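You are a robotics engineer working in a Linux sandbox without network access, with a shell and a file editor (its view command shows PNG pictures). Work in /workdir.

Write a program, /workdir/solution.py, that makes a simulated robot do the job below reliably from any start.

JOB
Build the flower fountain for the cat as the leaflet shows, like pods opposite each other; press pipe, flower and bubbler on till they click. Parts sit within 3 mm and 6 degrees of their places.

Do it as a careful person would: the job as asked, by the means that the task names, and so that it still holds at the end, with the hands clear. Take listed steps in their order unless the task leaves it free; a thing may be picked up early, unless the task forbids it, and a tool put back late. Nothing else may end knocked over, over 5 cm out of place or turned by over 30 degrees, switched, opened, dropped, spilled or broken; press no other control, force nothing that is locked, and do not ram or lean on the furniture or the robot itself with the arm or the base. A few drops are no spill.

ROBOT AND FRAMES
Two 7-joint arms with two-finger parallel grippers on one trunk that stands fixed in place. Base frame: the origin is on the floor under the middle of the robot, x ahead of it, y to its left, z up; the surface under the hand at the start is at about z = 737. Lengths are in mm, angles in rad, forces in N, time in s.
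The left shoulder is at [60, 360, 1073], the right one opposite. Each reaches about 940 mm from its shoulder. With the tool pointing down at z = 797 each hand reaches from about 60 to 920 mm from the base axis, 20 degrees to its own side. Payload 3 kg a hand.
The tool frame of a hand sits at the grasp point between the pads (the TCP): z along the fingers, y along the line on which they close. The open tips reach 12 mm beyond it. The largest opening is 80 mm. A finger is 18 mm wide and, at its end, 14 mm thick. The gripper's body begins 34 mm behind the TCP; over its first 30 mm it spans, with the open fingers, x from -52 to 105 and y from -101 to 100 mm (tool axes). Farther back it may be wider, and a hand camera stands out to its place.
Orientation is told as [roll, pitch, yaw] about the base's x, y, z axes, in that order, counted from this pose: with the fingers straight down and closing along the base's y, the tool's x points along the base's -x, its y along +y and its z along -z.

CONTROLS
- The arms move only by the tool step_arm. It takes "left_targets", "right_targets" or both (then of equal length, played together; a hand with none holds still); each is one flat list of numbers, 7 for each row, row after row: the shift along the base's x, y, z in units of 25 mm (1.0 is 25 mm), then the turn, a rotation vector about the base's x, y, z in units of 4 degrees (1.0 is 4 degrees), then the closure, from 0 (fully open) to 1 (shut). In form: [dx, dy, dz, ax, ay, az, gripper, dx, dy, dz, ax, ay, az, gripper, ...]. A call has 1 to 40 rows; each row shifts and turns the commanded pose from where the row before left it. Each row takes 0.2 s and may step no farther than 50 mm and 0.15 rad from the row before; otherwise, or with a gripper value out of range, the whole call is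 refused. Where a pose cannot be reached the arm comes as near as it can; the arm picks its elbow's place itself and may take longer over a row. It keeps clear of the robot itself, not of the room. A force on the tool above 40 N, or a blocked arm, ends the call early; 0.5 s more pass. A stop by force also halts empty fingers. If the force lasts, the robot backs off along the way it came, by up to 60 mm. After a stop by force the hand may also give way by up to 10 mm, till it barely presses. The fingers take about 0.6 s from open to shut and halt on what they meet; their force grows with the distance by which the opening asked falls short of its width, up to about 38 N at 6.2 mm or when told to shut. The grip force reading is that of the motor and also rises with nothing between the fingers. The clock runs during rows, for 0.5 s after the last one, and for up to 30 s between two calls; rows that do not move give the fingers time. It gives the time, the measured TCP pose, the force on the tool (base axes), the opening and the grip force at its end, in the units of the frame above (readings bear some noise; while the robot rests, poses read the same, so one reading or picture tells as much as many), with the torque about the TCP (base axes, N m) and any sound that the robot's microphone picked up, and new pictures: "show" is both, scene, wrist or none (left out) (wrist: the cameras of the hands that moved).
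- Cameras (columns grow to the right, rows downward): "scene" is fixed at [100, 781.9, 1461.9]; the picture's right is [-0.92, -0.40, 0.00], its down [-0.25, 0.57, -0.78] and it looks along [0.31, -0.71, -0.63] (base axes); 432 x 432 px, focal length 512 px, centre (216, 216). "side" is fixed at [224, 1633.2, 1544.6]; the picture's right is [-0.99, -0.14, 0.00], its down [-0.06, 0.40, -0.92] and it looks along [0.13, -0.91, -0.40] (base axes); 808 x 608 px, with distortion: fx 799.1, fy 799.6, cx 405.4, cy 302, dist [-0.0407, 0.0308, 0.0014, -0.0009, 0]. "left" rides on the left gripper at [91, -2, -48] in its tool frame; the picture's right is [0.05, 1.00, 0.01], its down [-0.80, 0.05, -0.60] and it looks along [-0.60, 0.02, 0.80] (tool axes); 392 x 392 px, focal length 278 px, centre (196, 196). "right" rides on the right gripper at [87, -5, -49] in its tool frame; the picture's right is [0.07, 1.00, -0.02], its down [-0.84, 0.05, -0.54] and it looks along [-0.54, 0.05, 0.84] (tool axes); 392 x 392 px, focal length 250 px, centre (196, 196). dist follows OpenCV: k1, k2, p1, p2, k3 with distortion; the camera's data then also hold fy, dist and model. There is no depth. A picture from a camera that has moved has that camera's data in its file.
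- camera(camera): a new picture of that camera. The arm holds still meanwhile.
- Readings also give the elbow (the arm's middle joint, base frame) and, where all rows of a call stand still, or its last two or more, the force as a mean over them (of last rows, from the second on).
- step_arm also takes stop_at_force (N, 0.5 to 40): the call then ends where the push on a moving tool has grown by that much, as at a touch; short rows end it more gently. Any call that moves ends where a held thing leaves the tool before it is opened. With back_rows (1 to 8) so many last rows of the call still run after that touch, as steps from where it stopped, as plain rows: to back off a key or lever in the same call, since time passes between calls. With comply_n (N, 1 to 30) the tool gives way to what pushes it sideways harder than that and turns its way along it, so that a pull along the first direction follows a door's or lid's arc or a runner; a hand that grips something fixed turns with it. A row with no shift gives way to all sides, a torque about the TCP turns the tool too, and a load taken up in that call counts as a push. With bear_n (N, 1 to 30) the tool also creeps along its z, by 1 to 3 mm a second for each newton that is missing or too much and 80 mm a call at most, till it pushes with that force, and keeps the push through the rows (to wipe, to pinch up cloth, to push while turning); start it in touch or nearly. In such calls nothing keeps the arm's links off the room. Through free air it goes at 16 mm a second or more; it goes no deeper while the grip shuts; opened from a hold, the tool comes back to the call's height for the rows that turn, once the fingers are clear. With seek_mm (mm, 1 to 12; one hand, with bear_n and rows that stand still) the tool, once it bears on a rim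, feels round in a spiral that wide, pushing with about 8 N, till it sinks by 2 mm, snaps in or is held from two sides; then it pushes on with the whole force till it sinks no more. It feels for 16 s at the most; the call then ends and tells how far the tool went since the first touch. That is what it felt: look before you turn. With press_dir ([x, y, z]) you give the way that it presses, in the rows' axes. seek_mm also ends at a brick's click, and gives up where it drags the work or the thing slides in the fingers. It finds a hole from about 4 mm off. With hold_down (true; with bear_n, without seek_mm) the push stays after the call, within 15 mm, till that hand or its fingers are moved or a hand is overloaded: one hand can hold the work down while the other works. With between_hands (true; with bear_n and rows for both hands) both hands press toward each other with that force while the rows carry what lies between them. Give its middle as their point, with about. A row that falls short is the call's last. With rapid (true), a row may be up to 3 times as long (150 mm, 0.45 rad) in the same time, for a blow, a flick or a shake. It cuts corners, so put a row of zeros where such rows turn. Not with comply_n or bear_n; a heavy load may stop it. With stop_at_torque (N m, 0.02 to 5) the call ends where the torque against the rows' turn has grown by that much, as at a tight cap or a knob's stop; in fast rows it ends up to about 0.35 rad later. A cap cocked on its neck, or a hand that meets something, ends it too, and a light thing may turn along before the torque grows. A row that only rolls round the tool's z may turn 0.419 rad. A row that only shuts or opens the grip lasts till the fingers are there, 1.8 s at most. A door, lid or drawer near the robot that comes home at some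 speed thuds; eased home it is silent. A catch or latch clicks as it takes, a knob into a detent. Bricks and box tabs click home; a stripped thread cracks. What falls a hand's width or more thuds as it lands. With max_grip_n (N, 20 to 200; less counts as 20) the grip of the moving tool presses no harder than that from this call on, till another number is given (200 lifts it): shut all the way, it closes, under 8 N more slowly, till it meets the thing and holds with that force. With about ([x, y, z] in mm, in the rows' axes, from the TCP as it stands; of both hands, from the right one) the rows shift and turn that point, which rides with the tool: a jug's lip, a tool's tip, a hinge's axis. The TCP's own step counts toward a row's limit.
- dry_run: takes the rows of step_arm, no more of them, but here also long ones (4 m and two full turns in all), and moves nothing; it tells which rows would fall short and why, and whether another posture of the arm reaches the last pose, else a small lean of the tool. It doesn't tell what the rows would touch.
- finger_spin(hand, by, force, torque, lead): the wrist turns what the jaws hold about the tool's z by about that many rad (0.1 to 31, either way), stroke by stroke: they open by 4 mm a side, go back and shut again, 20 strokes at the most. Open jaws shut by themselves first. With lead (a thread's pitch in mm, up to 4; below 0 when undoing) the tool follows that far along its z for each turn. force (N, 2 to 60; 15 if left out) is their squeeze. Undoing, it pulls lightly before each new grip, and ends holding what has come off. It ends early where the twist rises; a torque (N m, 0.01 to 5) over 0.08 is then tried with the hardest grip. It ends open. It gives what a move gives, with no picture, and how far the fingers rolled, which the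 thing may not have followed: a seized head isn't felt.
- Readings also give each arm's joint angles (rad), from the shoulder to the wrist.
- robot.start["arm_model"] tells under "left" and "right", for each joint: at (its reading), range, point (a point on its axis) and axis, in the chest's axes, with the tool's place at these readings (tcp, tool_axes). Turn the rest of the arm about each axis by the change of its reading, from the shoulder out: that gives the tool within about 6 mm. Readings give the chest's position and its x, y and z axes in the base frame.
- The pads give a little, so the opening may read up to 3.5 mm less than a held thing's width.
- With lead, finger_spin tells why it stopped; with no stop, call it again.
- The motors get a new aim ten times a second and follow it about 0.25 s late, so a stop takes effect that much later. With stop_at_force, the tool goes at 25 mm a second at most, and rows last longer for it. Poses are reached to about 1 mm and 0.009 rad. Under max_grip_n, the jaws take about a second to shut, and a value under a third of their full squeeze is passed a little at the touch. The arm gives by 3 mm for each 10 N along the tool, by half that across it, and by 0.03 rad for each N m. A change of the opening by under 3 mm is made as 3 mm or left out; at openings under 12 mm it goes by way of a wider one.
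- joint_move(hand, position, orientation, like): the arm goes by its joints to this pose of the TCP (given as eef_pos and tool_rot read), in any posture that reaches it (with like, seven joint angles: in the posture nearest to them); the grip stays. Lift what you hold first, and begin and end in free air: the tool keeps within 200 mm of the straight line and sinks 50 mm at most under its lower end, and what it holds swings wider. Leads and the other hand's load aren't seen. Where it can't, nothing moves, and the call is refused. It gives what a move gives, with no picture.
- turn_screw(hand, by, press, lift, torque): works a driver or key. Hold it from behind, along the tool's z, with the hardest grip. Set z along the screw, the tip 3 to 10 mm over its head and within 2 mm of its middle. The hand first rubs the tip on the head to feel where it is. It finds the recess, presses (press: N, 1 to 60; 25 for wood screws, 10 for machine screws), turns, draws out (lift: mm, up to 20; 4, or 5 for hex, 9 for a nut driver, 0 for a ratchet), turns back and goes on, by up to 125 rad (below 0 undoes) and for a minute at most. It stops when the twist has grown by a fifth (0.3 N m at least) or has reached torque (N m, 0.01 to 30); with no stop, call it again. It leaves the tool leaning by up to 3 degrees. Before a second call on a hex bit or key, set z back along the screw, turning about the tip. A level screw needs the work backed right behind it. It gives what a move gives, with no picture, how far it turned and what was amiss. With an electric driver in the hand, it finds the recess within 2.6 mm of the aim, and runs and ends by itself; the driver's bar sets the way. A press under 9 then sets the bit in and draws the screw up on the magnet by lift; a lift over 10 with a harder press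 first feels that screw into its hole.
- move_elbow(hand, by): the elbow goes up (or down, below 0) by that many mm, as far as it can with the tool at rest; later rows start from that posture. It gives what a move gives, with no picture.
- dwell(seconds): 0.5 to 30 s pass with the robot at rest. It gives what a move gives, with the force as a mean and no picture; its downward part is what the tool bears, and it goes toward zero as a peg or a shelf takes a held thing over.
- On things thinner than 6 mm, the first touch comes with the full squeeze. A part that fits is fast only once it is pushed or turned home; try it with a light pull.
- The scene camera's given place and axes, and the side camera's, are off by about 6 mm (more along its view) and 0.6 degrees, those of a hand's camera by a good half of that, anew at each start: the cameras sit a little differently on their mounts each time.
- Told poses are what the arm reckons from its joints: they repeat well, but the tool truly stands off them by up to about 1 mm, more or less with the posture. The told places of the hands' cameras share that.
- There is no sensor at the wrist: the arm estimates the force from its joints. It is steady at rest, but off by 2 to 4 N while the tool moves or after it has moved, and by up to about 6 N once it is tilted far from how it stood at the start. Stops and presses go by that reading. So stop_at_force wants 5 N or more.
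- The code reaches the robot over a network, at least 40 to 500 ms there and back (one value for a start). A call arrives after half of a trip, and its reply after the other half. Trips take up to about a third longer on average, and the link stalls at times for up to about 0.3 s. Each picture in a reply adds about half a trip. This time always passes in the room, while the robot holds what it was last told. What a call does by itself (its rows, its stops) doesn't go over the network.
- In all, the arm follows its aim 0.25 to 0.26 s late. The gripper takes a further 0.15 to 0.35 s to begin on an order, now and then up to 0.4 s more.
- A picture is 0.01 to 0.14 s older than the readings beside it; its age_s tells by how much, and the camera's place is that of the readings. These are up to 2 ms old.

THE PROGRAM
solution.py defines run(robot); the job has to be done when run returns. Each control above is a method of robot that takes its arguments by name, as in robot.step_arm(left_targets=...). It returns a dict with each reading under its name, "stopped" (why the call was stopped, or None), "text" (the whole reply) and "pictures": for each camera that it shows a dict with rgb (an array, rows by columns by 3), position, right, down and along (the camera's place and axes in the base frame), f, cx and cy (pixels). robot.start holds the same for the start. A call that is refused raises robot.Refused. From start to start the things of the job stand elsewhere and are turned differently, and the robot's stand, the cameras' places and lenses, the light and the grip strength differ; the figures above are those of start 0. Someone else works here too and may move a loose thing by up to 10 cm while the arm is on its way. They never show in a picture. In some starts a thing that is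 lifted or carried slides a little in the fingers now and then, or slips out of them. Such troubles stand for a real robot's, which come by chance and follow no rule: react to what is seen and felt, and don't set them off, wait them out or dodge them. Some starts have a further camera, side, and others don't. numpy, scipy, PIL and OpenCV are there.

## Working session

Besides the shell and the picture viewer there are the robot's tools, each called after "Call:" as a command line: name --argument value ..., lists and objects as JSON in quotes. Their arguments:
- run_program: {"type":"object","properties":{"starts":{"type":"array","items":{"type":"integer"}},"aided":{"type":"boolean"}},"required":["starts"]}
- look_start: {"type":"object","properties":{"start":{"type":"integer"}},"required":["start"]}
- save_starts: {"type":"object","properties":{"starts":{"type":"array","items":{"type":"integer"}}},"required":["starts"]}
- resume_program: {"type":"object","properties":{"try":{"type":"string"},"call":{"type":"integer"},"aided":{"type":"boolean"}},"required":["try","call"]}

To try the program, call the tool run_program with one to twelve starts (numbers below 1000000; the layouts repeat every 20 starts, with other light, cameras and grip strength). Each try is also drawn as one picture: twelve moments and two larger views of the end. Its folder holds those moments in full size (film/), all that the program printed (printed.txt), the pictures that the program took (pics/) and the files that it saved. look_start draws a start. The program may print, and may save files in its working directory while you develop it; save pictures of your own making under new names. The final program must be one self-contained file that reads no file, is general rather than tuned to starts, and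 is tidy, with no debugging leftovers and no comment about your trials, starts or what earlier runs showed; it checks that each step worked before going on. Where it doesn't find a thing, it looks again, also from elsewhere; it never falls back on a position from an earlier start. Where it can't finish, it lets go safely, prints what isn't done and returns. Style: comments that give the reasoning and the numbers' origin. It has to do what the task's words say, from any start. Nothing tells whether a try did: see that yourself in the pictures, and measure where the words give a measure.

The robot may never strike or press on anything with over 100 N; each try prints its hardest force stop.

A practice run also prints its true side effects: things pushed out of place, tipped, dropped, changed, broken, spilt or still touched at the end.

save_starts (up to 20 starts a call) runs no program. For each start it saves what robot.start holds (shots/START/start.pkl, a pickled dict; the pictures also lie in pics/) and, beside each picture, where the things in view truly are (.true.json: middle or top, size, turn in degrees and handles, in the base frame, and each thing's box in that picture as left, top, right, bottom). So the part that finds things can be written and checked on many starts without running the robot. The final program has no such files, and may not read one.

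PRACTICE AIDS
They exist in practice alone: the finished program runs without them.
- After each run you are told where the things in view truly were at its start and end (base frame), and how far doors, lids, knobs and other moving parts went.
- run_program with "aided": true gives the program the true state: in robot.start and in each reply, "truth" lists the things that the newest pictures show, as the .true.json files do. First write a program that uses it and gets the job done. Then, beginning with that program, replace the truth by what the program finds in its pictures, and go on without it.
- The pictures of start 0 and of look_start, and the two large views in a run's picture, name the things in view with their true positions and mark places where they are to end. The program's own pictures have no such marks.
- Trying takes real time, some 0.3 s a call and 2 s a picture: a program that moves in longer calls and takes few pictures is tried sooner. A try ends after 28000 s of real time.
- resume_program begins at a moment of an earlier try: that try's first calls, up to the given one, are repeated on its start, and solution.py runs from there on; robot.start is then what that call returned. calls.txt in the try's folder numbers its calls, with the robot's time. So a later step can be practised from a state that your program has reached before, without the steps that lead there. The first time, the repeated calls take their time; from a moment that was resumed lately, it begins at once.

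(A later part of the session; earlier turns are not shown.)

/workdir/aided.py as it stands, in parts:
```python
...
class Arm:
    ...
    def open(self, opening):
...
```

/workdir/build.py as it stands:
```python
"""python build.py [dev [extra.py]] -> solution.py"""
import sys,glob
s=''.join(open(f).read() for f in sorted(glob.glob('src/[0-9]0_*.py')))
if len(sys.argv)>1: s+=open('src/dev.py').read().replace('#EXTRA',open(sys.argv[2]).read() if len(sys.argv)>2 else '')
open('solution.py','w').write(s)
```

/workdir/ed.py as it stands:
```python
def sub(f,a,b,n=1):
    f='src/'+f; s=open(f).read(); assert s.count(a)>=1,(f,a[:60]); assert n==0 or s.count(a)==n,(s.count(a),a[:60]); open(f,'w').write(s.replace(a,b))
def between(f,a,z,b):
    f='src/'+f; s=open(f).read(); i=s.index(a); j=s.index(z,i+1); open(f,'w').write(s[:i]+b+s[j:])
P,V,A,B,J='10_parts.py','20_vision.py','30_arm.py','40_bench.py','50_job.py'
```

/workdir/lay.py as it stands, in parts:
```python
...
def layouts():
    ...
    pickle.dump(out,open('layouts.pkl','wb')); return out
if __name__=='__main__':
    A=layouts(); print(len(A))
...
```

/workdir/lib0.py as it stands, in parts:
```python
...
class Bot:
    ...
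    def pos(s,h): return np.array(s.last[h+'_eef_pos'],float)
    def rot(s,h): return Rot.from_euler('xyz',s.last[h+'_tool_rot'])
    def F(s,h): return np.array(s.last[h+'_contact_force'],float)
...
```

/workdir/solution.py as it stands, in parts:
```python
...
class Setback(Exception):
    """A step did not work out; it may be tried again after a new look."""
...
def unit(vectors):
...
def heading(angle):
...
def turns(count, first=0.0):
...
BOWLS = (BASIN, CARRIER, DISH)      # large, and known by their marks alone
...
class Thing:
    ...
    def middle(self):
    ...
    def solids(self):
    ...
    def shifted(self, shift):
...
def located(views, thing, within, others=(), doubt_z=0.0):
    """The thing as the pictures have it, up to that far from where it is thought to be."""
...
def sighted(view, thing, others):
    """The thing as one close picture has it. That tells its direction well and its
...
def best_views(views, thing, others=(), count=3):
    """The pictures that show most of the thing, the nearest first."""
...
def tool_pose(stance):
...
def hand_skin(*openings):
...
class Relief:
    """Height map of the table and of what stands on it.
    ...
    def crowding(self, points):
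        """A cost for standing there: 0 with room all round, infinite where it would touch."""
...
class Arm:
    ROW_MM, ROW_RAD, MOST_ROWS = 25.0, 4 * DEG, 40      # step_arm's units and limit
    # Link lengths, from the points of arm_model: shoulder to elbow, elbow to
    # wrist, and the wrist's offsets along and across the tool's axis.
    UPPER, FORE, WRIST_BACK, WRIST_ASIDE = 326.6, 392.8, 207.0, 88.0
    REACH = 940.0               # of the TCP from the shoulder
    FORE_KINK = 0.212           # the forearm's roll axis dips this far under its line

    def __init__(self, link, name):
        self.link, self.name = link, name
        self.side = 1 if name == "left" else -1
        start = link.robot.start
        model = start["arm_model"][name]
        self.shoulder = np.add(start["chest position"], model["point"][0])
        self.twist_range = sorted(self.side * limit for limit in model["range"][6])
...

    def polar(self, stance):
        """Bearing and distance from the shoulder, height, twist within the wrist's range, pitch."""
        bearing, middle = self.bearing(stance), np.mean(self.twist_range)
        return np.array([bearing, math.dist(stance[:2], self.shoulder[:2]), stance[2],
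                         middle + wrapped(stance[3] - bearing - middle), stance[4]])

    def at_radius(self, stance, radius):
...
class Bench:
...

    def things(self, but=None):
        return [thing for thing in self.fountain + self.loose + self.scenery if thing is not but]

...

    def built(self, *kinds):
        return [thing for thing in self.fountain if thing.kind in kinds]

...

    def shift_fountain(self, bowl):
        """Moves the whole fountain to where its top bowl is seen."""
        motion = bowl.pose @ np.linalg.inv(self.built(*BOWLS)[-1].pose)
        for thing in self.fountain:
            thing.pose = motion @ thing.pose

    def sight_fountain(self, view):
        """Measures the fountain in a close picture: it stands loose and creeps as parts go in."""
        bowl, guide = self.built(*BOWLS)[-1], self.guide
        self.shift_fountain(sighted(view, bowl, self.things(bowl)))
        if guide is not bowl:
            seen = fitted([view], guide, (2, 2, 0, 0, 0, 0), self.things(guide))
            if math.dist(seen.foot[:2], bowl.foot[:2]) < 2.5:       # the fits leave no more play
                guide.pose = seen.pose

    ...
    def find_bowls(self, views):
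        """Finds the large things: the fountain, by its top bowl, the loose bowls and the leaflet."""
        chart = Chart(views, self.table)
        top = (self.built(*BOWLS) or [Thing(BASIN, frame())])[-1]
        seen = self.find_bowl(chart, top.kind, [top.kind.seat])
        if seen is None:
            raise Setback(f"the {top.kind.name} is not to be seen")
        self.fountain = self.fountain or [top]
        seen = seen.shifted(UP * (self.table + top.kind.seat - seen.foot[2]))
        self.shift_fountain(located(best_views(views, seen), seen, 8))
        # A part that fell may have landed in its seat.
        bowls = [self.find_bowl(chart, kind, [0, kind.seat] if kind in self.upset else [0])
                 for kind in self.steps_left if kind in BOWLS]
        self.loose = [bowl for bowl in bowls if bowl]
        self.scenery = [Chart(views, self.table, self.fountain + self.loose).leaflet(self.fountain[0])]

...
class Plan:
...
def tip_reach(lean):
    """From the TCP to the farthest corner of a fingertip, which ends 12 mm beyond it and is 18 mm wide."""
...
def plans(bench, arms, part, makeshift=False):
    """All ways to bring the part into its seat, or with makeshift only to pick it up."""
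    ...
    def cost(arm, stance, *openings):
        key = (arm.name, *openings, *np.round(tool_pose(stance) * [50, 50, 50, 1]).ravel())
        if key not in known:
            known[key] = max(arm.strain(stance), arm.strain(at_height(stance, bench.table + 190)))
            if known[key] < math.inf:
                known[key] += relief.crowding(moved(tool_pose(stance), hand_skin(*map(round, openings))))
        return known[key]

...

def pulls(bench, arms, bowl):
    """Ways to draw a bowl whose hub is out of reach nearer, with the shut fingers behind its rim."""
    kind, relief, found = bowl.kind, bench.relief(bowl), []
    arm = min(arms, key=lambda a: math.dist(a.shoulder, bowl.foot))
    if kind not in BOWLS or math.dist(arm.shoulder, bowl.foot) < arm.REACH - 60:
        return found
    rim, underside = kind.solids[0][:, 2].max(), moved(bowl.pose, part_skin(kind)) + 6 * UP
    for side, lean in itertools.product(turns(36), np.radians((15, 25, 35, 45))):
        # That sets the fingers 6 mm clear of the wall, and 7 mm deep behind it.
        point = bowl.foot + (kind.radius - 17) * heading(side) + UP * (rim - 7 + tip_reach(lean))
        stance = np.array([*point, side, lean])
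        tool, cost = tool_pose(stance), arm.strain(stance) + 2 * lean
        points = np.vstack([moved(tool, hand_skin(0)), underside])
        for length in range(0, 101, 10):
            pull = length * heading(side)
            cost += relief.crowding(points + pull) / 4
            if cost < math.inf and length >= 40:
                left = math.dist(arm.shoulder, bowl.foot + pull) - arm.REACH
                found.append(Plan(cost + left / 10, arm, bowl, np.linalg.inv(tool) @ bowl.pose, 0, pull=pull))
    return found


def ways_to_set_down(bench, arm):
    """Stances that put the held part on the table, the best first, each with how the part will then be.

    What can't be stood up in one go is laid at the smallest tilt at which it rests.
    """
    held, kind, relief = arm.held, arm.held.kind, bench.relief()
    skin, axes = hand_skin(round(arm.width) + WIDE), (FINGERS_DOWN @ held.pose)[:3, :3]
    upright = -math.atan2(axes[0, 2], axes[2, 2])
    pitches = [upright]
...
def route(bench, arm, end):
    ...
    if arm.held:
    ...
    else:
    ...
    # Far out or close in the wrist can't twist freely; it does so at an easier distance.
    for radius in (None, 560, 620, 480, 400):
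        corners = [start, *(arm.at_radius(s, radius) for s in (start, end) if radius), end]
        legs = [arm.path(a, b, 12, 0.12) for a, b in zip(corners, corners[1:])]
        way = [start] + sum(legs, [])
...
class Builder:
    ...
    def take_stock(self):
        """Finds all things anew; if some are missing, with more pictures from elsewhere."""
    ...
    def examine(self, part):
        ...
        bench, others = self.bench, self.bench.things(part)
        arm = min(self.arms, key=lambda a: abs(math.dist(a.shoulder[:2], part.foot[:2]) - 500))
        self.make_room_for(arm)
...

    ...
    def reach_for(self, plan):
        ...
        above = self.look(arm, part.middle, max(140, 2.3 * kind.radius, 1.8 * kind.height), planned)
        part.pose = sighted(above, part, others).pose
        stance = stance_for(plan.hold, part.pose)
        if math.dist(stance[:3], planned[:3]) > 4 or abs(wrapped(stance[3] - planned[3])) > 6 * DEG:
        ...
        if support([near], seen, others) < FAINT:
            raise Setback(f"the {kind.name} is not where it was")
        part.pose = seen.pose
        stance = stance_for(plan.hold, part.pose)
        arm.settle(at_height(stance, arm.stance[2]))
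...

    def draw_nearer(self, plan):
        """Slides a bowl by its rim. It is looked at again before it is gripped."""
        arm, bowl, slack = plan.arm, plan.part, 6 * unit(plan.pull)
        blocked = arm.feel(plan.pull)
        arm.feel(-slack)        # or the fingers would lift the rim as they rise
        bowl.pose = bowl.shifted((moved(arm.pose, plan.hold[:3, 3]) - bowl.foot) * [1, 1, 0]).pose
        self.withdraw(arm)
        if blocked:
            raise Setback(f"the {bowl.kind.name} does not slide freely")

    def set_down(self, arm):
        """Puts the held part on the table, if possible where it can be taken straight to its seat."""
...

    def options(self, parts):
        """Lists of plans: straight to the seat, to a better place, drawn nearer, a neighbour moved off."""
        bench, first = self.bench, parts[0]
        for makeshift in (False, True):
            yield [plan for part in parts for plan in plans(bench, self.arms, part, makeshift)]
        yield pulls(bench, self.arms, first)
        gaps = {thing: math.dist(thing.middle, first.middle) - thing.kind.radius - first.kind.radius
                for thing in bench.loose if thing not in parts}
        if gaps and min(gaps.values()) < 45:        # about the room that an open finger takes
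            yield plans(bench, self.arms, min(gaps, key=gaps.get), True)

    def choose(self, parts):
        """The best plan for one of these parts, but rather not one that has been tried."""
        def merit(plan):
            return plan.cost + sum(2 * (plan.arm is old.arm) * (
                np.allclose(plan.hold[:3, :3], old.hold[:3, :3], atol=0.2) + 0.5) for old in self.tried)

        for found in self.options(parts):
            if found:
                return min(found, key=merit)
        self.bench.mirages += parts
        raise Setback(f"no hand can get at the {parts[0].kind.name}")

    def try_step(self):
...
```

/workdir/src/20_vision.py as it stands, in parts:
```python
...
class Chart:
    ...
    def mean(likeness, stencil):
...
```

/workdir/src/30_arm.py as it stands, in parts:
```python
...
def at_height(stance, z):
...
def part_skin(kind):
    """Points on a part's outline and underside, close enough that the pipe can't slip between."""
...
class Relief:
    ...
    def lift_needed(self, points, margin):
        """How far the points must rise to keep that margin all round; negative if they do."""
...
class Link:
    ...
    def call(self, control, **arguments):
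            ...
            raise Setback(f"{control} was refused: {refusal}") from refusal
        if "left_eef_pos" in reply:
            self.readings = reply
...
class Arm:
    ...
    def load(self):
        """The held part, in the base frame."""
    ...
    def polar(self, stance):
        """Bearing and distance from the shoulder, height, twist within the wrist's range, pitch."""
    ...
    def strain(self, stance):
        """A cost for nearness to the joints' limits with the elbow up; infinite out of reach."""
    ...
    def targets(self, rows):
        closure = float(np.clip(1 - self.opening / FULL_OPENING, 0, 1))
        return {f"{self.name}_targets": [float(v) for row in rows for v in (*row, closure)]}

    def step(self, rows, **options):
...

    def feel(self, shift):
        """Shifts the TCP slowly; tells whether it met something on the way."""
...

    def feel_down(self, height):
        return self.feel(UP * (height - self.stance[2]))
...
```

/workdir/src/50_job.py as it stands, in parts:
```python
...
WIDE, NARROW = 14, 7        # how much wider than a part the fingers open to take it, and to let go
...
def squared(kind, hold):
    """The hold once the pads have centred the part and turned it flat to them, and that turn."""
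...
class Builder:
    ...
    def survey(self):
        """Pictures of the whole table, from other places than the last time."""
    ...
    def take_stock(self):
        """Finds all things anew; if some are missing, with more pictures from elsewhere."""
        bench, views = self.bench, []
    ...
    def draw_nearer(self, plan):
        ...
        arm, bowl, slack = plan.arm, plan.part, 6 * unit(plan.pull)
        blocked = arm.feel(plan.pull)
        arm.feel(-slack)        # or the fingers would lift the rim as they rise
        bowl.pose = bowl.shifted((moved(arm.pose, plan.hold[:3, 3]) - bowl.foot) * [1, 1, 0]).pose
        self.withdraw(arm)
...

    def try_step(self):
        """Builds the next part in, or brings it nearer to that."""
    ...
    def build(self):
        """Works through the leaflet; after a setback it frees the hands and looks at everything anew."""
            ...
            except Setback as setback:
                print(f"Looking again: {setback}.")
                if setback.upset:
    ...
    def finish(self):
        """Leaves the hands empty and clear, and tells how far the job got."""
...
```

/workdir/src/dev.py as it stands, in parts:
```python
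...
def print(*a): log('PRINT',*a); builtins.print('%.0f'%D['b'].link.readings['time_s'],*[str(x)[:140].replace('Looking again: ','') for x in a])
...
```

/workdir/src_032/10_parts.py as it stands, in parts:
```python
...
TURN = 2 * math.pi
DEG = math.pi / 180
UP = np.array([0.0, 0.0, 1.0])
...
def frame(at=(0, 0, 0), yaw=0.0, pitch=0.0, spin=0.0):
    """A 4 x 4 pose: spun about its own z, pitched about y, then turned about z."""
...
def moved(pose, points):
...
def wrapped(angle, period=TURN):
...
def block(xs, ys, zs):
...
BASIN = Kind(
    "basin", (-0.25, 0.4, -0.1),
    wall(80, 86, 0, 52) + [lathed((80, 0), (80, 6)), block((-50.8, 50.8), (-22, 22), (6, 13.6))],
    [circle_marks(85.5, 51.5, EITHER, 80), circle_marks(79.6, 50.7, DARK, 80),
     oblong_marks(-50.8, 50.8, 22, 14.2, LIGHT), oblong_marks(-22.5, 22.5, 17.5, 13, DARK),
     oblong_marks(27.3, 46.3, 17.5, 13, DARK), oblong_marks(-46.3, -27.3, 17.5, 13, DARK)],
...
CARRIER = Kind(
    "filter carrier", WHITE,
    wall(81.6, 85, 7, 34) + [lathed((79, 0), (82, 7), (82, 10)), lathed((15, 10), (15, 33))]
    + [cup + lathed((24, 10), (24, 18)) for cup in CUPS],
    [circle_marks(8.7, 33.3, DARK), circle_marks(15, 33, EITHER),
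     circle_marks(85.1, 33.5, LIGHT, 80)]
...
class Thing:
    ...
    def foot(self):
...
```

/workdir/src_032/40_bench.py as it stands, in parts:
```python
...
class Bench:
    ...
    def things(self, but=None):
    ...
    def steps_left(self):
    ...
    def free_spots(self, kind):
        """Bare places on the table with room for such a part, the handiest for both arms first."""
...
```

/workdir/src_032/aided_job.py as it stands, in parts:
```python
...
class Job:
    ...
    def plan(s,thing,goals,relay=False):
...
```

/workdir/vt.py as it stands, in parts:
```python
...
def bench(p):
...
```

```bash
cd /workdir && cat > e.py <<'EOF'
from ed import *
between(A,'    def feel(self, shift):','    def feel_down(','''    def feel(self, shift, force=7):         # the force reading errs by up to 4 N
        """Shifts the TCP slowly; tells whether it met that force on the way."""
        count = int(np.clip(math.ceil(np.linalg.norm(shift) / 3), 1, self.MOST_ROWS))
        row = [*shift / count / self.ROW_MM, 0, 0, 0]
        return bool(self.step([row] * count, stop_at_force=force)["stopped"])

''')
sub(J,'''        blocked = arm.feel(plan.pull)
        arm.feel(-slack)        # or the fingers would lift the rim as they rise
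''','''        blocked = arm.feel(plan.pull, 14)       # slanting fingers press the rim down, which adds friction
        arm.feel(-slack)                        # or they would catch on the rim as they rise
''')
EOF
python e.py; cat > t_plan.py <<'EOF'
"""planner on synthetic stands: python t_plan.py first count"""
from vt import *
import vt,builtins
from lay import layouts
START=pickle.load(open('shots/386/start.pkl','rb'))
class Fake:
    class Refused(Exception): pass
    def __init__(s): s.start=START; s.r={k:v for k,v in START.items() if k!='pictures'}; s.w=30
    def reply(s,text=''): return dict(s.r,text=text,stopped=None)
    def dry_run(s,**a): return dict(text='')
    def move_elbow(s,**a): return s.reply()
    joint_move=move_elbow
    def step_arm(s,**a):
        for h in('left','right'):
            if h+'_targets' in a:
                p=np.array(s.r[h+'_eef_pos']); R=Rotation.from_euler('xyz',s.r[h+'_tool_rot'])
                for row in np.reshape(a[h+'_targets'],(-1,7)): p=p+25*row[:3]; R=Rotation.from_rotvec(row[3:6]*4*DEG)*R
                s.r[h+'_eef_pos']=list(p); s.r[h+'_tool_rot']=list(R.as_euler('xyz')); s.r[h+'_width']=s.w if row[6]==1 else 80*(1-row[6])
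        return s.reply('heard: click' if a.get('bear_n',0)>=20 else '')
vt.sighted=lambda v,t,o:t; vt.fitted=lambda v,t,*a,**k:t; vt.located=vt.fitted; vt.support=lambda *a:1; vt.likeliest=lambda v,g,*a:g[0]; vt.scanned=lambda v,p,*a:p[0]; vt.tumbled=vt.sighted
Arm.view=lambda s:None
OUT=[]
def pr(*a):
    OUT.append(' '.join(a).replace('Looking again: ',''))
vt.print=pr
def stock(s): s.survey()
Builder.take_stock=stock; Builder.TRIES=6
_co=Builder.carry_out
def co(s,p):
    s.link.robot.w=0 if p.pull is not None else p.part.kind.grip_width if p.turn is not None else min(p.opening-WIDE,np.ptp(moved(squared(p.part.kind,p.hold)[0],p.part.kind.corners)[:,1]))
    if p.turn is None: OUT.append(('pull ' if p.pull is not None else 'relay ')+p.part.kind.name[:8])
    _co(s,p)
Builder.carry_out=co
A=layouts(); BASE={}
for f in sorted(glob.glob('runs/03[12]*/shots.pkl')+glob.glob('runs/029*/shots.pkl')):
    s=int(f.split('start')[1].split('/')[0])
    if s%20 not in BASE:
        p=[p for p in pickle.load(open(f,'rb')) if p['tag']=='try_step'][0]
        if len(p['things'])==15: BASE[s%20]={k:p[k] for k in('things','table','n')}
def make(seed):
    g=np.random.default_rng(seed); b=Builder(Fake()); b.bench=bn=bench(BASE[sorted(BASE)[seed%len(BASE)]])
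    P=np.array([t.foot[:2] for t in bn.loose]); u=np.linalg.svd(P-P.mean(0))[2][0]; yaw0=wrapped(math.atan2(u[1],u[0])-TURN/4,math.pi)
    z=g.uniform(729,750); M=frame((g.uniform(500,780),g.uniform(-150,180),z),g.uniform(-30,30)*DEG-yaw0)@frame(-bn.fountain[0].foot*[1,1,0]-UP*bn.table)
    for t in bn.things(): t.pose=M@t.pose
    bn.table=z; bn.extent=cv2.convexHull(np.float32([t.foot[:2] for t in bn.things()])); return b
if __name__=='__main__':
  for seed in ([int(x) for x in sys.argv[2:]] if sys.argv[1]=='only' else range(int(sys.argv[1]),int(sys.argv[1])+int(sys.argv[2]))):
    b=make(seed); OUT.clear(); t0=time.time(); b.build(); b.finish(); bn=b.bench
    d=lambda t:'%s %s %.0f'%(t.kind.name,t.foot[:2].round(),min(math.dist(a.shoulder[:2],t.foot[:2]) for a in b.arms))
    builtins.print(seed,'FAIL' if bn.steps_left else 'ok','%.0fs'%(time.time()-t0),list(dict.fromkeys(OUT[:-1])),[d(t) for t in bn.loose if t.kind is bn.steps_left[0]]+[d(bn.fountain[0])] if bn.steps_left else '',flush=True)
EOF
(timeout 560 python t_plan.py 0 100 > /tmp/p0.txt 2>&1 & timeout 560 python t_plan.py 100 100 > /tmp/p1.txt 2>&1; wait); cat /tmp/p[01].txt | wc -l; grep -h -v "ok [0-9]*s \[\]" /tmp/p[01].txt | cut -c1-260 | head -50
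```

```text
92
1 FAIL 3s ['relay filter c', 'the right arm finds no way.'] ['basin [ 766. -102.] 752']
2 ok 17s ['relay foam blo'] 
7 FAIL 14s ['no hand can get at the flower.'] ['flower [892. 126.] 864', 'basin [751. 106.] 736']
12 FAIL 15s ['relay pump', 'relay drinking', 'no hand can get at the foam block.'] ['foam block [893. -26.] 897', 'basin [765. -88.] 756']
18 ok 10s ['pull drinking'] 
19 ok 23s ['relay foam blo', 'pull drinking'] 
22 ok 20s ['relay foam blo'] 
28 ok 14s ['relay drinking'] 
35 ok 19s ['relay foam blo'] 
40 ok 25s ['relay resin po'] 
42 ok 19s ['relay foam blo'] 
47 FAIL 17s ['no hand can get at the flower.'] ['flower [853.   6.] 869', 'basin [711.   4.] 742']
102 ok 16s ['relay foam blo'] 
105 ok 10s ['the left arm finds no way.'] 
112 FAIL 3s ['relay drinking', 'the left arm finds no way.'] ['foam block [872. 153.] 838', 'basin [736. 114.] 720']
115 ok 19s ['relay foam blo'] 
116 FAIL 27s ['pull filter c', 'relay charcoal', 'no hand can get at the flower.'] ['flower [1037. -144.] 1001', 'basin [746. 166.] 712']
118 ok 15s ['relay foam blo', 'pull drinking'] 
122 ok 20s ['relay foam blo'] 
123 ok 18s ['relay foam blo'] 
124 ok 27s ['relay charcoal'] 
126 ok 10s ['relay filter c'] 
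127 ok 19s ['relay foam blo'] 
132 FAIL 3s ['relay filter c', 'the right arm finds no way.'] ['basin [725.  96.] 716']
135 ok 29s ['relay foam blo'] 
138 FAIL 13s ['no hand can get at the charcoal pod.'] ['charcoal pod [ 983. -144.] 948', 'basin [720.  35.] 735']
141 FAIL 34s ['relay foam blo', 'relay charcoal', 'no hand can get at the leaf collar.'] ['leaf collar [946. 180.] 904', 'basin [ 779. -149.] 749']
142 ok 37s ['relay foam blo', 'relay charcoal'] 
```

```bash
cd /workdir && cat > a.py <<'EOF'
from t_plan import *
ims=[]
for seed in (1,112,132,7,47,105):
    b=make(seed); bn=b.bench; im=np.full((620,520,3),235,np.uint8)
    px=lambda p:np.int32(np.stack([(p[...,0]-200)/2,(620-p[...,1])/2],-1))
    for t in bn.things():
        cv2.polylines(im,[cv2.convexHull(px(t.corners))],True,(0,0,0)); cv2.putText(im,t.kind.name[:5],tuple(map(int,px(t.foot))),0,.4,(200,0,0))
    for a in b.arms:
        for r in (794,885): cv2.circle(im,tuple(map(int,px(a.shoulder))),r//2,(0,0,255))
    cv2.polylines(im,[px(bn.extent[:,0])],True,(0,160,0))
    cv2.putText(im,f'{seed} z {bn.table:.0f} spots {len(bn.free_spots(CARRIER))}',(5,15),0,.5,(0,0,0)); ims.append(im)
cv2.imwrite('v.png',np.vstack([np.hstack(ims[:3]),np.hstack(ims[3:])]))
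EOF
python a.py
```

```text
(no output)
```

View /workdir/v.png

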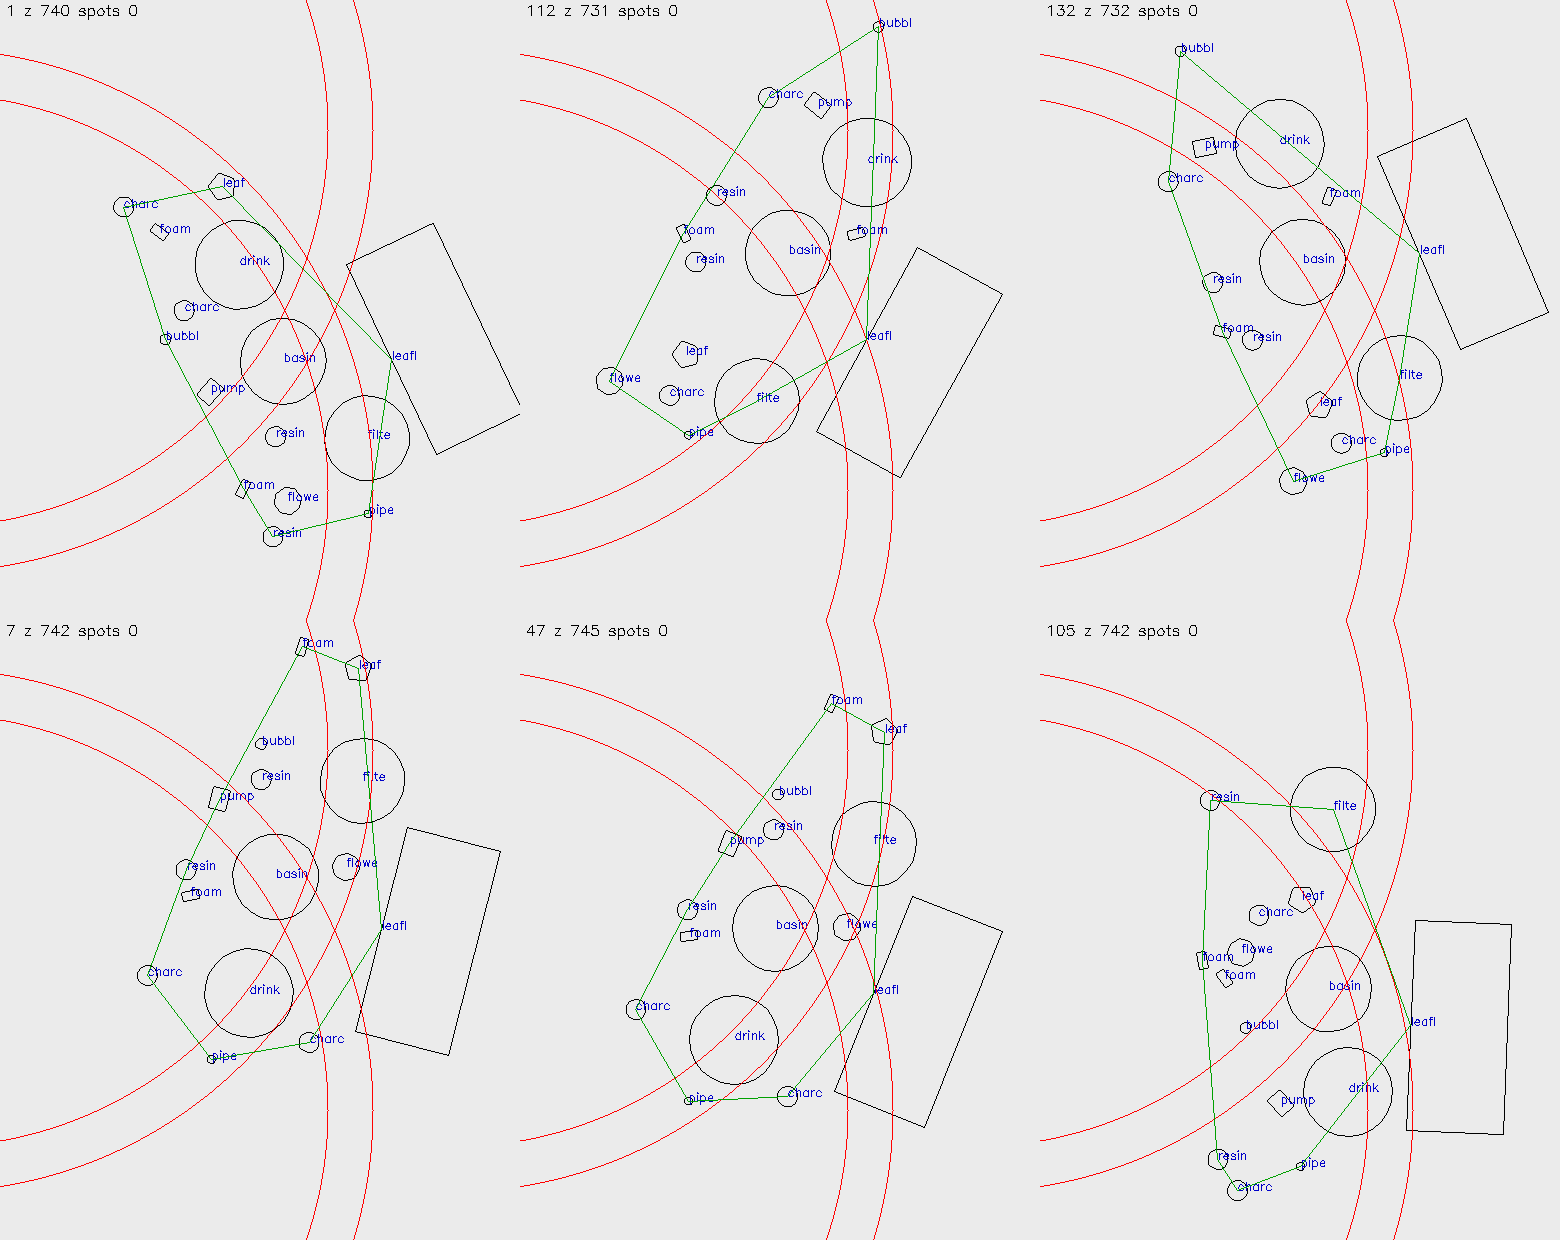

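```bash
cd /workdir && cat > e.py <<'EOF'
from ed import *
between(B,'    def free_spots(self, kind):','    def note_upset','''    def free_spots(self, kind):
        """Bare places on the table with room for such a part, the handiest for both arms first."""
        relief, footprint, ranked = self.relief(), part_skin(kind) * [1, 1, 0], []
        for spot in block(range(330, 961, 30), range(-600, 601, 30), (self.table,)):
            inside = cv2.pointPolygonTest(self.extent, tuple(spot[:2]), True)
            if inside > -kind.radius / 3 and relief.lift_needed(footprint + spot, 9) < 1:
                flaws = [relief.lift_needed(footprint + spot, margin) > 1 for margin in (15, 20, 25, 45)]
                # Someone may have moved the fountain by 100 mm since it was last seen.
                flaws.append(math.dist(spot, self.fountain[0].foot) < BASIN.radius + 110 + kind.radius)
                ranked.append((math.dist(spot[:2], (480, 0)) + 150 * sum(flaws) + 500 * (inside < 15), spot))
        return [spot for _, spot in sorted(ranked, key=lambda entry: entry[0])]

''')
EOF
python e.py; (timeout 560 python t_plan.py only 1 112 132 > /tmp/p0.txt 2>&1 & timeout 560 python t_plan.py only 28 126 2 40 > /tmp/p1.txt 2>&1; wait); cat /tmp/p[01].txt; cat > a.py <<'EOF'
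from t_plan import *
import traceback
_t=Builder.travel
def tr(s,arm,*e):
    try: return _t(s,arm,*e)
    except Setback: builtins.print([f.name for f in traceback.extract_stack()][2:-1],arm.name,arm.polar(arm.stance)*[1/DEG,1,1,1/DEG,1/DEG],[arm.polar(x)*[1/DEG,1,1,1/DEG,1/DEG] for x in e][:2],s.bench.steps_left[0].name); raise
Builder.travel=tr
make(105).build()
EOF
python a.py
```

```text
1 ok 12s ['relay filter c'] 
112 FAIL 11s ['relay drinking', 'no hand can get at the foam block.'] ['foam block [872. 153.] 838', 'basin [736. 114.] 720']
132 ok 11s ['relay filter c'] 
28 ok 18s ['relay drinking'] 
126 ok 11s ['relay filter c'] 
2 ok 21s ['relay foam blo'] 
40 ok 27s ['relay resin po'] 
['try_step', 'co', 'carry_out', 'insert', 'line_up'] left [ -9.1 734.5 798.9 122.   43. ] [array([ -33.7,  860.1,  921.3, -187.9,   43. ])] filter carrier
```

```bash
cd /workdir && (timeout 570 python t_plan.py 200 100 > /tmp/p0.txt 2>&1 & timeout 570 python t_plan.py 300 100 > /tmp/p1.txt 2>&1; wait); cat /tmp/p[01].txt | wc -l; grep -h -E "FAIL|way|Err" /tmp/p[01].txt | cut -c1-260 | head -50
```

```text
93
222 FAIL 10s ['no hand can get at the foam block.'] ['foam block [840. 118.] 817', 'basin [697.  88.] 692']
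224 FAIL 10s ['the right arm finds no way.'] ['charcoal pod [ 232. -309.] 179', 'basin [571.  53.] 596']
235 FAIL 34s ['relay pump', 'relay foam blo', 'no hand can get at the leaf collar.'] ['leaf collar [ 134. -292.] 100', 'basin [ 520. -128.] 515']
238 FAIL 14s ['no hand can get at the charcoal pod.'] ['charcoal pod [922. -96.] 901', 'basin [739. 165.] 707']
242 FAIL 9s ['no hand can get at the foam block.'] ['foam block [867. -91.] 851', 'basin [744. -12.] 768']
302 FAIL 10s ['no hand can get at the foam block.'] ['foam block [843. 162.] 807', 'basin [698. 179.] 663']
307 FAIL 14s ['no hand can get at the charcoal pod.'] ['charcoal pod [ 955. -141.] 921', 'basin [689.  67.] 693']
317 FAIL 6s ['the left arm finds no way.'] ['foam block [296. 458.] 255', 'basin [558. 175.] 531']
330 ok 10s ['the left arm finds no way.'] 
338 FAIL 14s ['no hand can get at the charcoal pod.'] ['charcoal pod [ 953. -249.] 900', 'basin [767.   9.] 789']
339 ok 27s ['pull filter c', 'the left arm finds no way.', 'relay charcoal'] 
```

```bash
cd /workdir && (timeout 570 python t_plan.py 400 100 > /tmp/p0.txt 2>&1 & timeout 570 python t_plan.py 500 100 > /tmp/p1.txt 2>&1; wait); cat /tmp/p[01].txt | wc -l; grep -h -E "FAIL|way|Err" /tmp/p[01].txt | cut -c1-260 | head -50
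```

```text
80
402 FAIL 9s ['no hand can get at the foam block.'] ['foam block [ 880. -123.] 853', 'basin [743. -70.] 742']
422 FAIL 10s ['no hand can get at the foam block.'] ['foam block [824. -76.] 815', 'basin [693. -13.] 722']
427 FAIL 15s ['no hand can get at the charcoal pod.'] ['charcoal pod [ 976. -158.] 938', 'basin [770. 110.] 753']
438 FAIL 15s ['no hand can get at the charcoal pod.'] ['charcoal pod [ 938. -109.] 913', 'basin [692.  93.] 686']
442 FAIL 10s ['no hand can get at the foam block.'] ['foam block [ 857. -174.] 818', 'basin [ 722. -117.] 705']
509 FAIL 61s ['relay foam blo'] ['foam block [600. 210.] 560', 'foam block [540.  90.] 551', 'basin [765.  56.] 767']
512 FAIL 17s ['relay pump', 'relay drinking', 'no hand can get at the foam block.'] ['foam block [890. -70.] 880', 'basin [ 767. -138.] 741']
518 FAIL 15s ['no hand can get at the charcoal pod.'] ['charcoal pod [ 981. -232.] 930', 'basin [759.  -4.] 784']
523 FAIL 63s ['relay foam blo'] ['foam block [ 630. -240.] 582', 'foam block [630. -30.] 659', 'basin [777. -37.] 787']
525 FAIL 16s ['no hand can get at the resin pod.'] ['resin pod [ 164. -361.] 104', 'basin [ 509. -146.] 498']
```

```bash
cd /workdir && cat > t_way.py <<'EOF'
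from t_plan import *
import traceback
_t=Builder.travel; n=[0]
def tr(s,arm,*e):
    try: return _t(s,arm,*e)
    except Setback:
        n[0]+=1
        if n[0]<3:
            builtins.print([f.name for f in traceback.extract_stack()][5:-1],arm.name,arm.polar(arm.stance)*[1/DEG,1,1,1/DEG,1/DEG],[arm.polar(x)*[1/DEG,1,1,1/DEG,1/DEG] for x in e][:2],s.bench.steps_left[0].name,'table %.0f'%s.bench.table)
            if e: builtins.print('   end strain by height',np.array([arm.strain(at_height(e[0],s.bench.table+z)) for z in (20,50,80,130,160,190,220,260,300)]))
        raise
Builder.travel=tr
for seed in sys.argv[1:]: n[0]=0; builtins.print(seed); make(int(seed)).build()
EOF
python t_way.py 224 317 & python t_way.py 330 339 105 > /tmp/o.txt; wait; cat /tmp/o.txt
```

```text
330
['insert', 'line_up'] left [ -33.5  845.7  806.1 -169.6   43. ] [array([-18.7, 737.3, 928.6, 102.3,  43. ])] filter carrier table 750
   end strain by height [0. 0. 0. 0. 0. 0. 0. 0. 0.]
339
['insert', 'line_up'] left [ -28.9  849.7  792.  -177.5   43. ] [array([-16.3, 722.2, 914.1,  87.6,  43. ])] filter carrier table 735
   end strain by height [0.1 0.  0.  0.  0.  0.  0.  0.  0. ]
105
['insert', 'line_up'] left [ -9.1 734.5 798.9 122.   43. ] [array([ -33.7,  860.1,  921.3, -187.9,   43. ])] filter carrier table 742
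   end strain by height [2.6 2.1 1.8 1.6 1.5 1.4 1.2 1.1 1. ]Traceback (most recent call last):
  File "/workdir/t_way.py", line 1, in <module>
    from t_plan import *
  File "/workdir/t_plan.py", line 34, in <module>
    A=layouts(); BASE={}
  File "/workdir/lay.py", line 7, in layouts
    out=pickle.load(open('layouts.pkl','rb')) if os.path.exists('layouts.pkl') else {}
        ~~~~~~~~~~~^^^^^^^^^^^^^^^^^^^^^^^^^^
_pickle.UnpicklingError: pickle data was truncated
```

```bash
cd /workdir && sed -i 's/^A=layouts(); BASE/BASE/; /^from lay import/d' t_plan.py && python t_way.py 224 317; cat > a.py <<'EOF'
from t_plan import *
b=make(1); arm=b.arms[0]; P=builtins.print
for z in (830,880,920,970,1020):
  P('z',z)
  for r in (400,480,560,620,680):
    P('  ',r,np.array([arm.strain(np.array([60+r,360,z,tw*DEG,43*DEG])) for tw in range(-180,121,20)]))
EOF
python a.py
```

```text
224
['reach_for'] right [ 17.9 230.2 810.4   4.7  30. ] [array([ 16.6, 180.3, 788.4,   6. ,  30. ])] charcoal pod table 740
   end strain by height [2.4 inf inf inf inf 3.  1.4 0.1 0. ]
['reach_for'] right [ 17.9 230.2 810.4   4.7  30. ] [array([ 16.6, 180.3, 788.4,   6. ,  30. ])] charcoal pod table 740
   end strain by height [2.4 inf inf inf inf 3.  1.4 0.1 0. ]
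317
['reach_for'] left [ 30.6 299.9 827.2  36.8  17.2] [array([ 22.8, 255.8, 802.8,  44.6,  15. ])] foam block table 749
   end strain by height [2.1 inf inf inf inf 2.3 0.9 0.  0. ]
['reach_for'] left [ 12.6 272.  818.6 -65.2  31.5] [array([  22.8,  255.8,  802.8, -135.4,  -15. ])] foam block table 749
   end strain by height [2.1 inf inf inf inf 2.3 0.9 0.  0. ]
z 830
   400 [inf inf inf 0.9 0.  0.  0.  0.  0.  0.  0.  0.  0.  0.  0.  0.9]
   480 [inf inf 2.4 0.4 0.  0.  0.  0.  0.  0.  0.  0.  0.  0.  0.  0.4]
   560 [inf inf 1.5 0.1 0.  0.  0.  0.  0.  0.  0.  0.  0.  0.  0.  0.1]
   620 [inf inf 0.8 0.  0.  0.  0.  0.  0.6 1.2 0.6 0.  0.  0.  0.  0. ]
   680 [inf 2.2 0.4 0.  0.  0.  0.5 inf inf inf inf inf 0.5 0.  0.  0. ]
z 880
   400 [inf inf 2.6 0.2 0.  0.  0.  0.  0.  0.  0.  0.  0.  0.  0.  0.2]
   480 [inf inf 1.4 0.1 0.  0.  0.  0.  0.  0.  0.  0.  0.  0.  0.  0.1]
   560 [inf inf 0.8 0.  0.  0.  0.  0.  0.  0.  0.  0.  0.  0.  0.  0. ]
   620 [inf 2.4 0.4 0.  0.  0.  0.  0.  0.6 1.2 0.6 0.  0.  0.  0.  0. ]
   680 [2.8 1.6 0.2 0.  0.  0.  0.4 inf inf inf inf inf 0.4 0.  0.  0. ]
z 920
   400 [inf inf 1.9 0.  0.  0.  0.  0.  0.  0.  0.  0.  0.  0.  0.  0. ]
   480 [inf inf 0.7 0.  0.  0.  0.  0.  0.  0.  0.  0.  0.  0.  0.  0. ]
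   560 [inf 2.4 0.4 0.  0.  0.  0.  0.  0.  0.  0.  0.  0.  0.  0.  0. ]
   620 [inf 1.7 0.2 0.  0.  0.  0.  0.  0.7 1.4 0.7 0.  0.  0.  0.  0. ]
   680 [2.2 1.1 0.  0.  0.  0.  0.4 inf inf inf inf inf 0.4 0.  0.  0. ]
z 970
   400 [inf inf 0.9 0.  0.  0.  0.  0.  0.  0.  0.  0.  0.  0.  0.  0. ]
   480 [inf 1.8 0.2 0.  0.  0.  0.  0.  0.  0.  0.  0.  0.  0.  0.  0. ]
   560 [2.7 1.4 0.1 0.  0.  0.  0.  0.  0.  0.  0.  0.  0.  0.  0.  0. ]
   620 [2.1 1.  0.  0.  0.  0.  0.  0.  1.1 2.  1.1 0.  0.  0.  0.  0. ]
   680 [1.4 0.6 0.  0.  0.  0.  0.6 inf inf inf inf inf 0.6 0.  0.  0. ]
z 1020
   400 [inf inf 0.1 0.  0.  0.  0.  0.  0.  0.  0.  0.  0.  0.  0.  0. ]
   480 [1.8 0.8 0.  0.  0.  0.  0.  0.  0.  0.  0.  0.  0.  0.  0.  0. ]
   560 [1.5 0.7 0.  0.  0.  0.  0.  0.  0.  0.  0.  0.  0.  0.  0.  0. ]
   620 [1.2 0.5 0.  0.  0.  0.  0.  0.2 2.  inf 2.  0.2 0.  0.  0.  0. ]
   680 [0.8 0.2 0.  0.  0.  0.  1.1 inf inf inf inf inf 1.1 0.  0.  0. ]
```

```bash
cd /workdir && cat > e.py <<'EOF'
from ed import *
between(B,'    def things(self, but=None):','    def built(','''    def things(self, *but):
        return [thing for thing in self.fountain + self.loose + self.scenery if thing not in but]

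    def relief(self, *but):
        return Relief(self.things(*but), self.table)

    def inset(self, point):
        """How far the point lies inside of what is surely table."""
        return cv2.pointPolygonTest(self.extent, tuple(point[:2]), True)

''')
sub(B,'''            inside = cv2.pointPolygonTest(self.extent, tuple(spot[:2]), True)
            if inside > -kind.radius / 3 and''','''            if self.inset(spot) > -kind.radius / 3 and''')
sub(B,'''                ranked.append((math.dist(spot[:2], (480, 0)) + 150 * sum(flaws) + 500 * (inside < 15), spot))
''','''                flaws.append(3 * (self.inset(spot) < 15))
                ranked.append((math.dist(spot[:2], (480, 0)) + 150 * sum(flaws), spot))
''')
between(B,'    def shift_fountain(self, bowl):','    def sight_fountain','''    def whole(self, thing):
        """All that moves with the thing."""
        return self.fountain if thing in self.fountain else [thing]

    def move(self, thing, seen):
        motion = seen.pose @ np.linalg.inv(thing.pose)
        for part in self.whole(thing):
            part.pose = motion @ part.pose

''')
sub(B,'self.shift_fountain(sighted(view, bowl, self.things(bowl)))','self.move(bowl, sighted(view, bowl, self.things(bowl)))')
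sub(B,'self.shift_fountain(located(best_views(views, seen), seen, 8))','self.move(top, located(best_views(views, seen), seen, 8))')
sub(J,'        part.pose = sighted(above, part, others).pose\n','        self.bench.move(part, sighted(above, part, others))\n')
sub(J,'''            raise Setback(f"the {kind.name} is not where it was")
        part.pose = seen.pose
''','''            raise Setback(f"the {kind.name} is not where it was")
        self.bench.move(part, seen)
''')
between(J,'def pulls(bench, arms, bowl):','def ways_to_set_down','''def pulls(bench, arms, bowl):
    """Ways to draw a bowl, or by it the fountain, nearer, with the shut fingers behind its rim."""
    kind, whole, found = bowl.kind, bench.whole(bowl), []
    within, around = bench.relief(*[thing for thing in whole if thing.kind in BOWLS]), bench.relief(*whole)
    rim, underside = kind.solids[0][:, 2].max(), whole[0].foot + part_skin(kind) + 6 * UP
    least_inset = min(45, bench.inset(bowl.foot) - 15)      # keeps it off the table's edge
    for arm, side, lean in itertools.product(arms, turns(36), np.radians((15, 25, 35, 45))):
        # That sets the fingers about 6 mm clear of the wall, and 7 mm deep behind it.
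        point = bowl.foot + (kind.radius - 18) * heading(side) + UP * (rim - 7 + tip_reach(lean))
        stance = np.array([*point, side, lean])
        hand, hold = moved(tool_pose(stance), hand_skin(0)), np.linalg.inv(tool_pose(stance)) @ bowl.pose
        cost = arm.strain(stance) + 2 * lean + within.crowding(hand)
        for pull in np.outer(range(0, 101, 10), heading(side)):
            cost += around.crowding(np.vstack([hand, underside]) + pull) / 4
            if cost == math.inf or bench.inset(bowl.foot + pull) < least_inset:
                break
            gain = arm.distance(bowl.foot) - arm.distance(bowl.foot + pull)
            if gain > 25:
                found.append(Plan(cost - gain / 10, arm, bowl, hold, 0, pull=pull))
    return found


''')
sub(A,'''    REACH = 940.0               # of the TCP from the shoulder
''','')
sub(A,'''    def polar(self, stance):''','''    def distance(self, point):
        return math.dist(point[:2], self.shoulder[:2])

    def polar(self, stance):''')
sub(A,'''np.array([bearing, math.dist(stance[:2], self.shoulder[:2]), stance[2],''','''np.array([bearing, self.distance(stance), stance[2],''')
sub(J,'abs(math.dist(a.shoulder[:2], part.foot[:2]) - 500)','abs(a.distance(part.foot) - 500)')
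between(J,'    def draw_nearer(self, plan):','    def set_down(','''    def draw_nearer(self, plan):
        """Slides a bowl by its rim, as far as it goes freely, and looks where that has left things."""
        arm, bowl = plan.arm, plan.part
        arm.feel(plan.pull, 14)             # slanting fingers press the rim down, which adds friction
        arm.feel(-6 * unit(plan.pull))      # or they would catch on the rim as they rise
        self.bench.move(bowl, bowl.shifted((moved(arm.pose, plan.hold[:3, 3]) - bowl.foot) * [1, 1, 0]))
        self.take_stock()

''')
between(J,'    def options(self, parts):','    def choose(','''    def options(self, parts):
        """Lists of plans, from the straight way into the seat to ever more roundabout ones."""
        bench, first, top = self.bench, parts[0], self.bench.built(*BOWLS)[-1]

        def distance(thing):
            return min(arm.distance(thing.foot) for arm in self.arms)

        def gap(thing):
            return math.dist(thing.middle[:2], first.middle[:2]) - thing.kind.radius - first.kind.radius

        # At the table's height an arm reaches out 795 mm with the fingers down, and 885 mm with them leant.
        yield [plan for part in parts for plan in plans(bench, self.arms, part)]
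        if self.tried and first.level and distance(top) > 750:      # then the seat is the trouble
            yield pulls(bench, self.arms, top)
        yield [plan for part in parts for plan in plans(bench, self.arms, part, makeshift=True)]
        bowl = min([top] + [thing for thing in bench.loose if thing.kind in BOWLS], key=gap)
        if distance(first) > 750 and (bowl is first or distance(first) < 885 and gap(bowl) < 130):
            yield pulls(bench, self.arms, bowl)     # a leant hand needs that much room before a part
        neighbour = min((thing for thing in bench.loose if thing not in parts), key=gap, default=None)
        if neighbour and gap(neighbour) < 45:       # about the room that an open finger takes
            yield plans(bench, self.arms, neighbour, makeshift=True)

''')
sub(J,'''            known[key] = max(arm.strain(stance), arm.strain(at_height(stance, bench.table + 190)))
''','''            known[key] = max(arm.strain(at_height(stance, max(stance[2], bench.table + z)))
                             for z in (0, 60, 110, 190))        # on the way down to it too
''')
sub(J,'''    for radius in (None, 560, 620, 480, 400):
        corners = [start, *(arm.at_radius(s, radius) for s in (start, end) if radius), end]
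''','''    for radii in ((), (560, 560), (620, 620), (480, 480), (400, 400), (700, 520), (520, 700)):
        corners = [start, *map(arm.at_radius, (start, end), radii), end]
''')
EOF
python e.py; python build.py; python lint.py; grep -n "shift_fountain\|REACH" solution.py *.py | grep -v "^e.py" | head; (timeout 560 python t_plan.py only 7 47 112 222 224 235 242 302 317 330 18 12 > /tmp/p0.txt 2>&1 & timeout 560 python t_plan.py only 339 105 402 422 442 509 512 523 525 116 > /tmp/p1.txt 2>&1; wait); cat /tmp/p[01].txt
```

```text
long plans 32
long ways_to_set_down 30
no doc __init__ 11
long proposals 32
no doc __init__ 10
aided.py:489:    if any(w in t for w in('MOVED','INHAND','SETBACK','TILTED','BUILT','MISSED','NOREACH','DOWNSTOP')): builtins.print(t[:150])
aided.py:524:        if not arm.reaches(stops): print('NOREACH',arm.name,stops,arm.reading('joint angles')); raise Setback('no reach')
7 ok 13s ['pull drinking'] 
47 ok 14s ['pull drinking'] 
112 ok 23s ['pull basin', 'relay foam blo'] 
222 ok 24s ['pull basin', 'relay foam blo'] 
224 ok 36s ['relay charcoal'] 
235 FAIL 37s ['relay pump', 'relay foam blo', 'no hand can get at the leaf collar.'] ['leaf collar [ 134. -292.] 100', 'basin [ 520. -128.] 515']
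242 ok 20s ['pull basin', 'relay foam blo'] 
302 ok 20s ['pull basin', 'relay foam blo'] 
317 ok 18s ['relay foam blo'] 
330 ok 9s [] 
18 ok 12s ['pull drinking'] 
12 FAIL 20s ['relay pump', 'relay drinking', 'pull basin', 'no hand can get at the foam block.'] ['foam block [893. -26.] 897', 'basin [ 705. -109.] 692']
339 ok 34s ['pull filter c', 'relay filter c', 'relay charcoal'] 
105 ok 13s [] 
402 ok 47s ['pull basin', 'relay foam blo', 'relay filter c', 'relay bubbler'] 
422 ok 41s ['pull basin', 'relay foam blo', 'relay bubbler'] 
442 ok 38s ['pull basin', 'relay foam blo', 'relay filter c', 'relay bubbler'] 
509 ok 20s ['relay foam blo', 'pull basin'] 
512 ok 26s ['relay pump', 'pull basin', 'relay foam blo'] 
523 ok 24s ['relay foam blo', 'pull basin'] 
525 FAIL 44s ['relay charcoal', 'no hand can get at the resin pod.'] ['resin pod [ 164. -361.] 104', 'basin [ 509. -146.] 498']
116 FAIL 35s ['pull filter c', 'relay charcoal', 'no hand can get at the flower.'] ['flower [1037. -144.] 1001', 'basin [746. 166.] 712']
```

```bash
cd /workdir && cat > e.py <<'EOF'
from ed import *
sub(J,"if thing.kind in BOWLS], key=gap)","if thing.kind in BOWLS and thing.level], key=gap)")
EOF
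python e.py; cat > x_pull.py <<'EOF'
_options=Builder.options
def options(self,parts):
    b=self.bench; n=len(b.fountain)-1
    if 'stages' not in D:
        x=b.fountain[0].foot[0]; D['stages']=[1,12] if x>760 else [0,9] if x>742 else [3,11] if x>730 else [4,10] if x>700 else [2,6]
    if D['stages'] and n>=D['stages'][0]:
        found=pulls(b,self.arms,b.built(*BOWLS)[-1])
        if found: D['stages'].pop(0); print('FORCED PULL at',n); yield found
    yield from _options(self,parts)
Builder.options=options
EOF
python build.py dev x_pull.py
```

```text
(no output)
```

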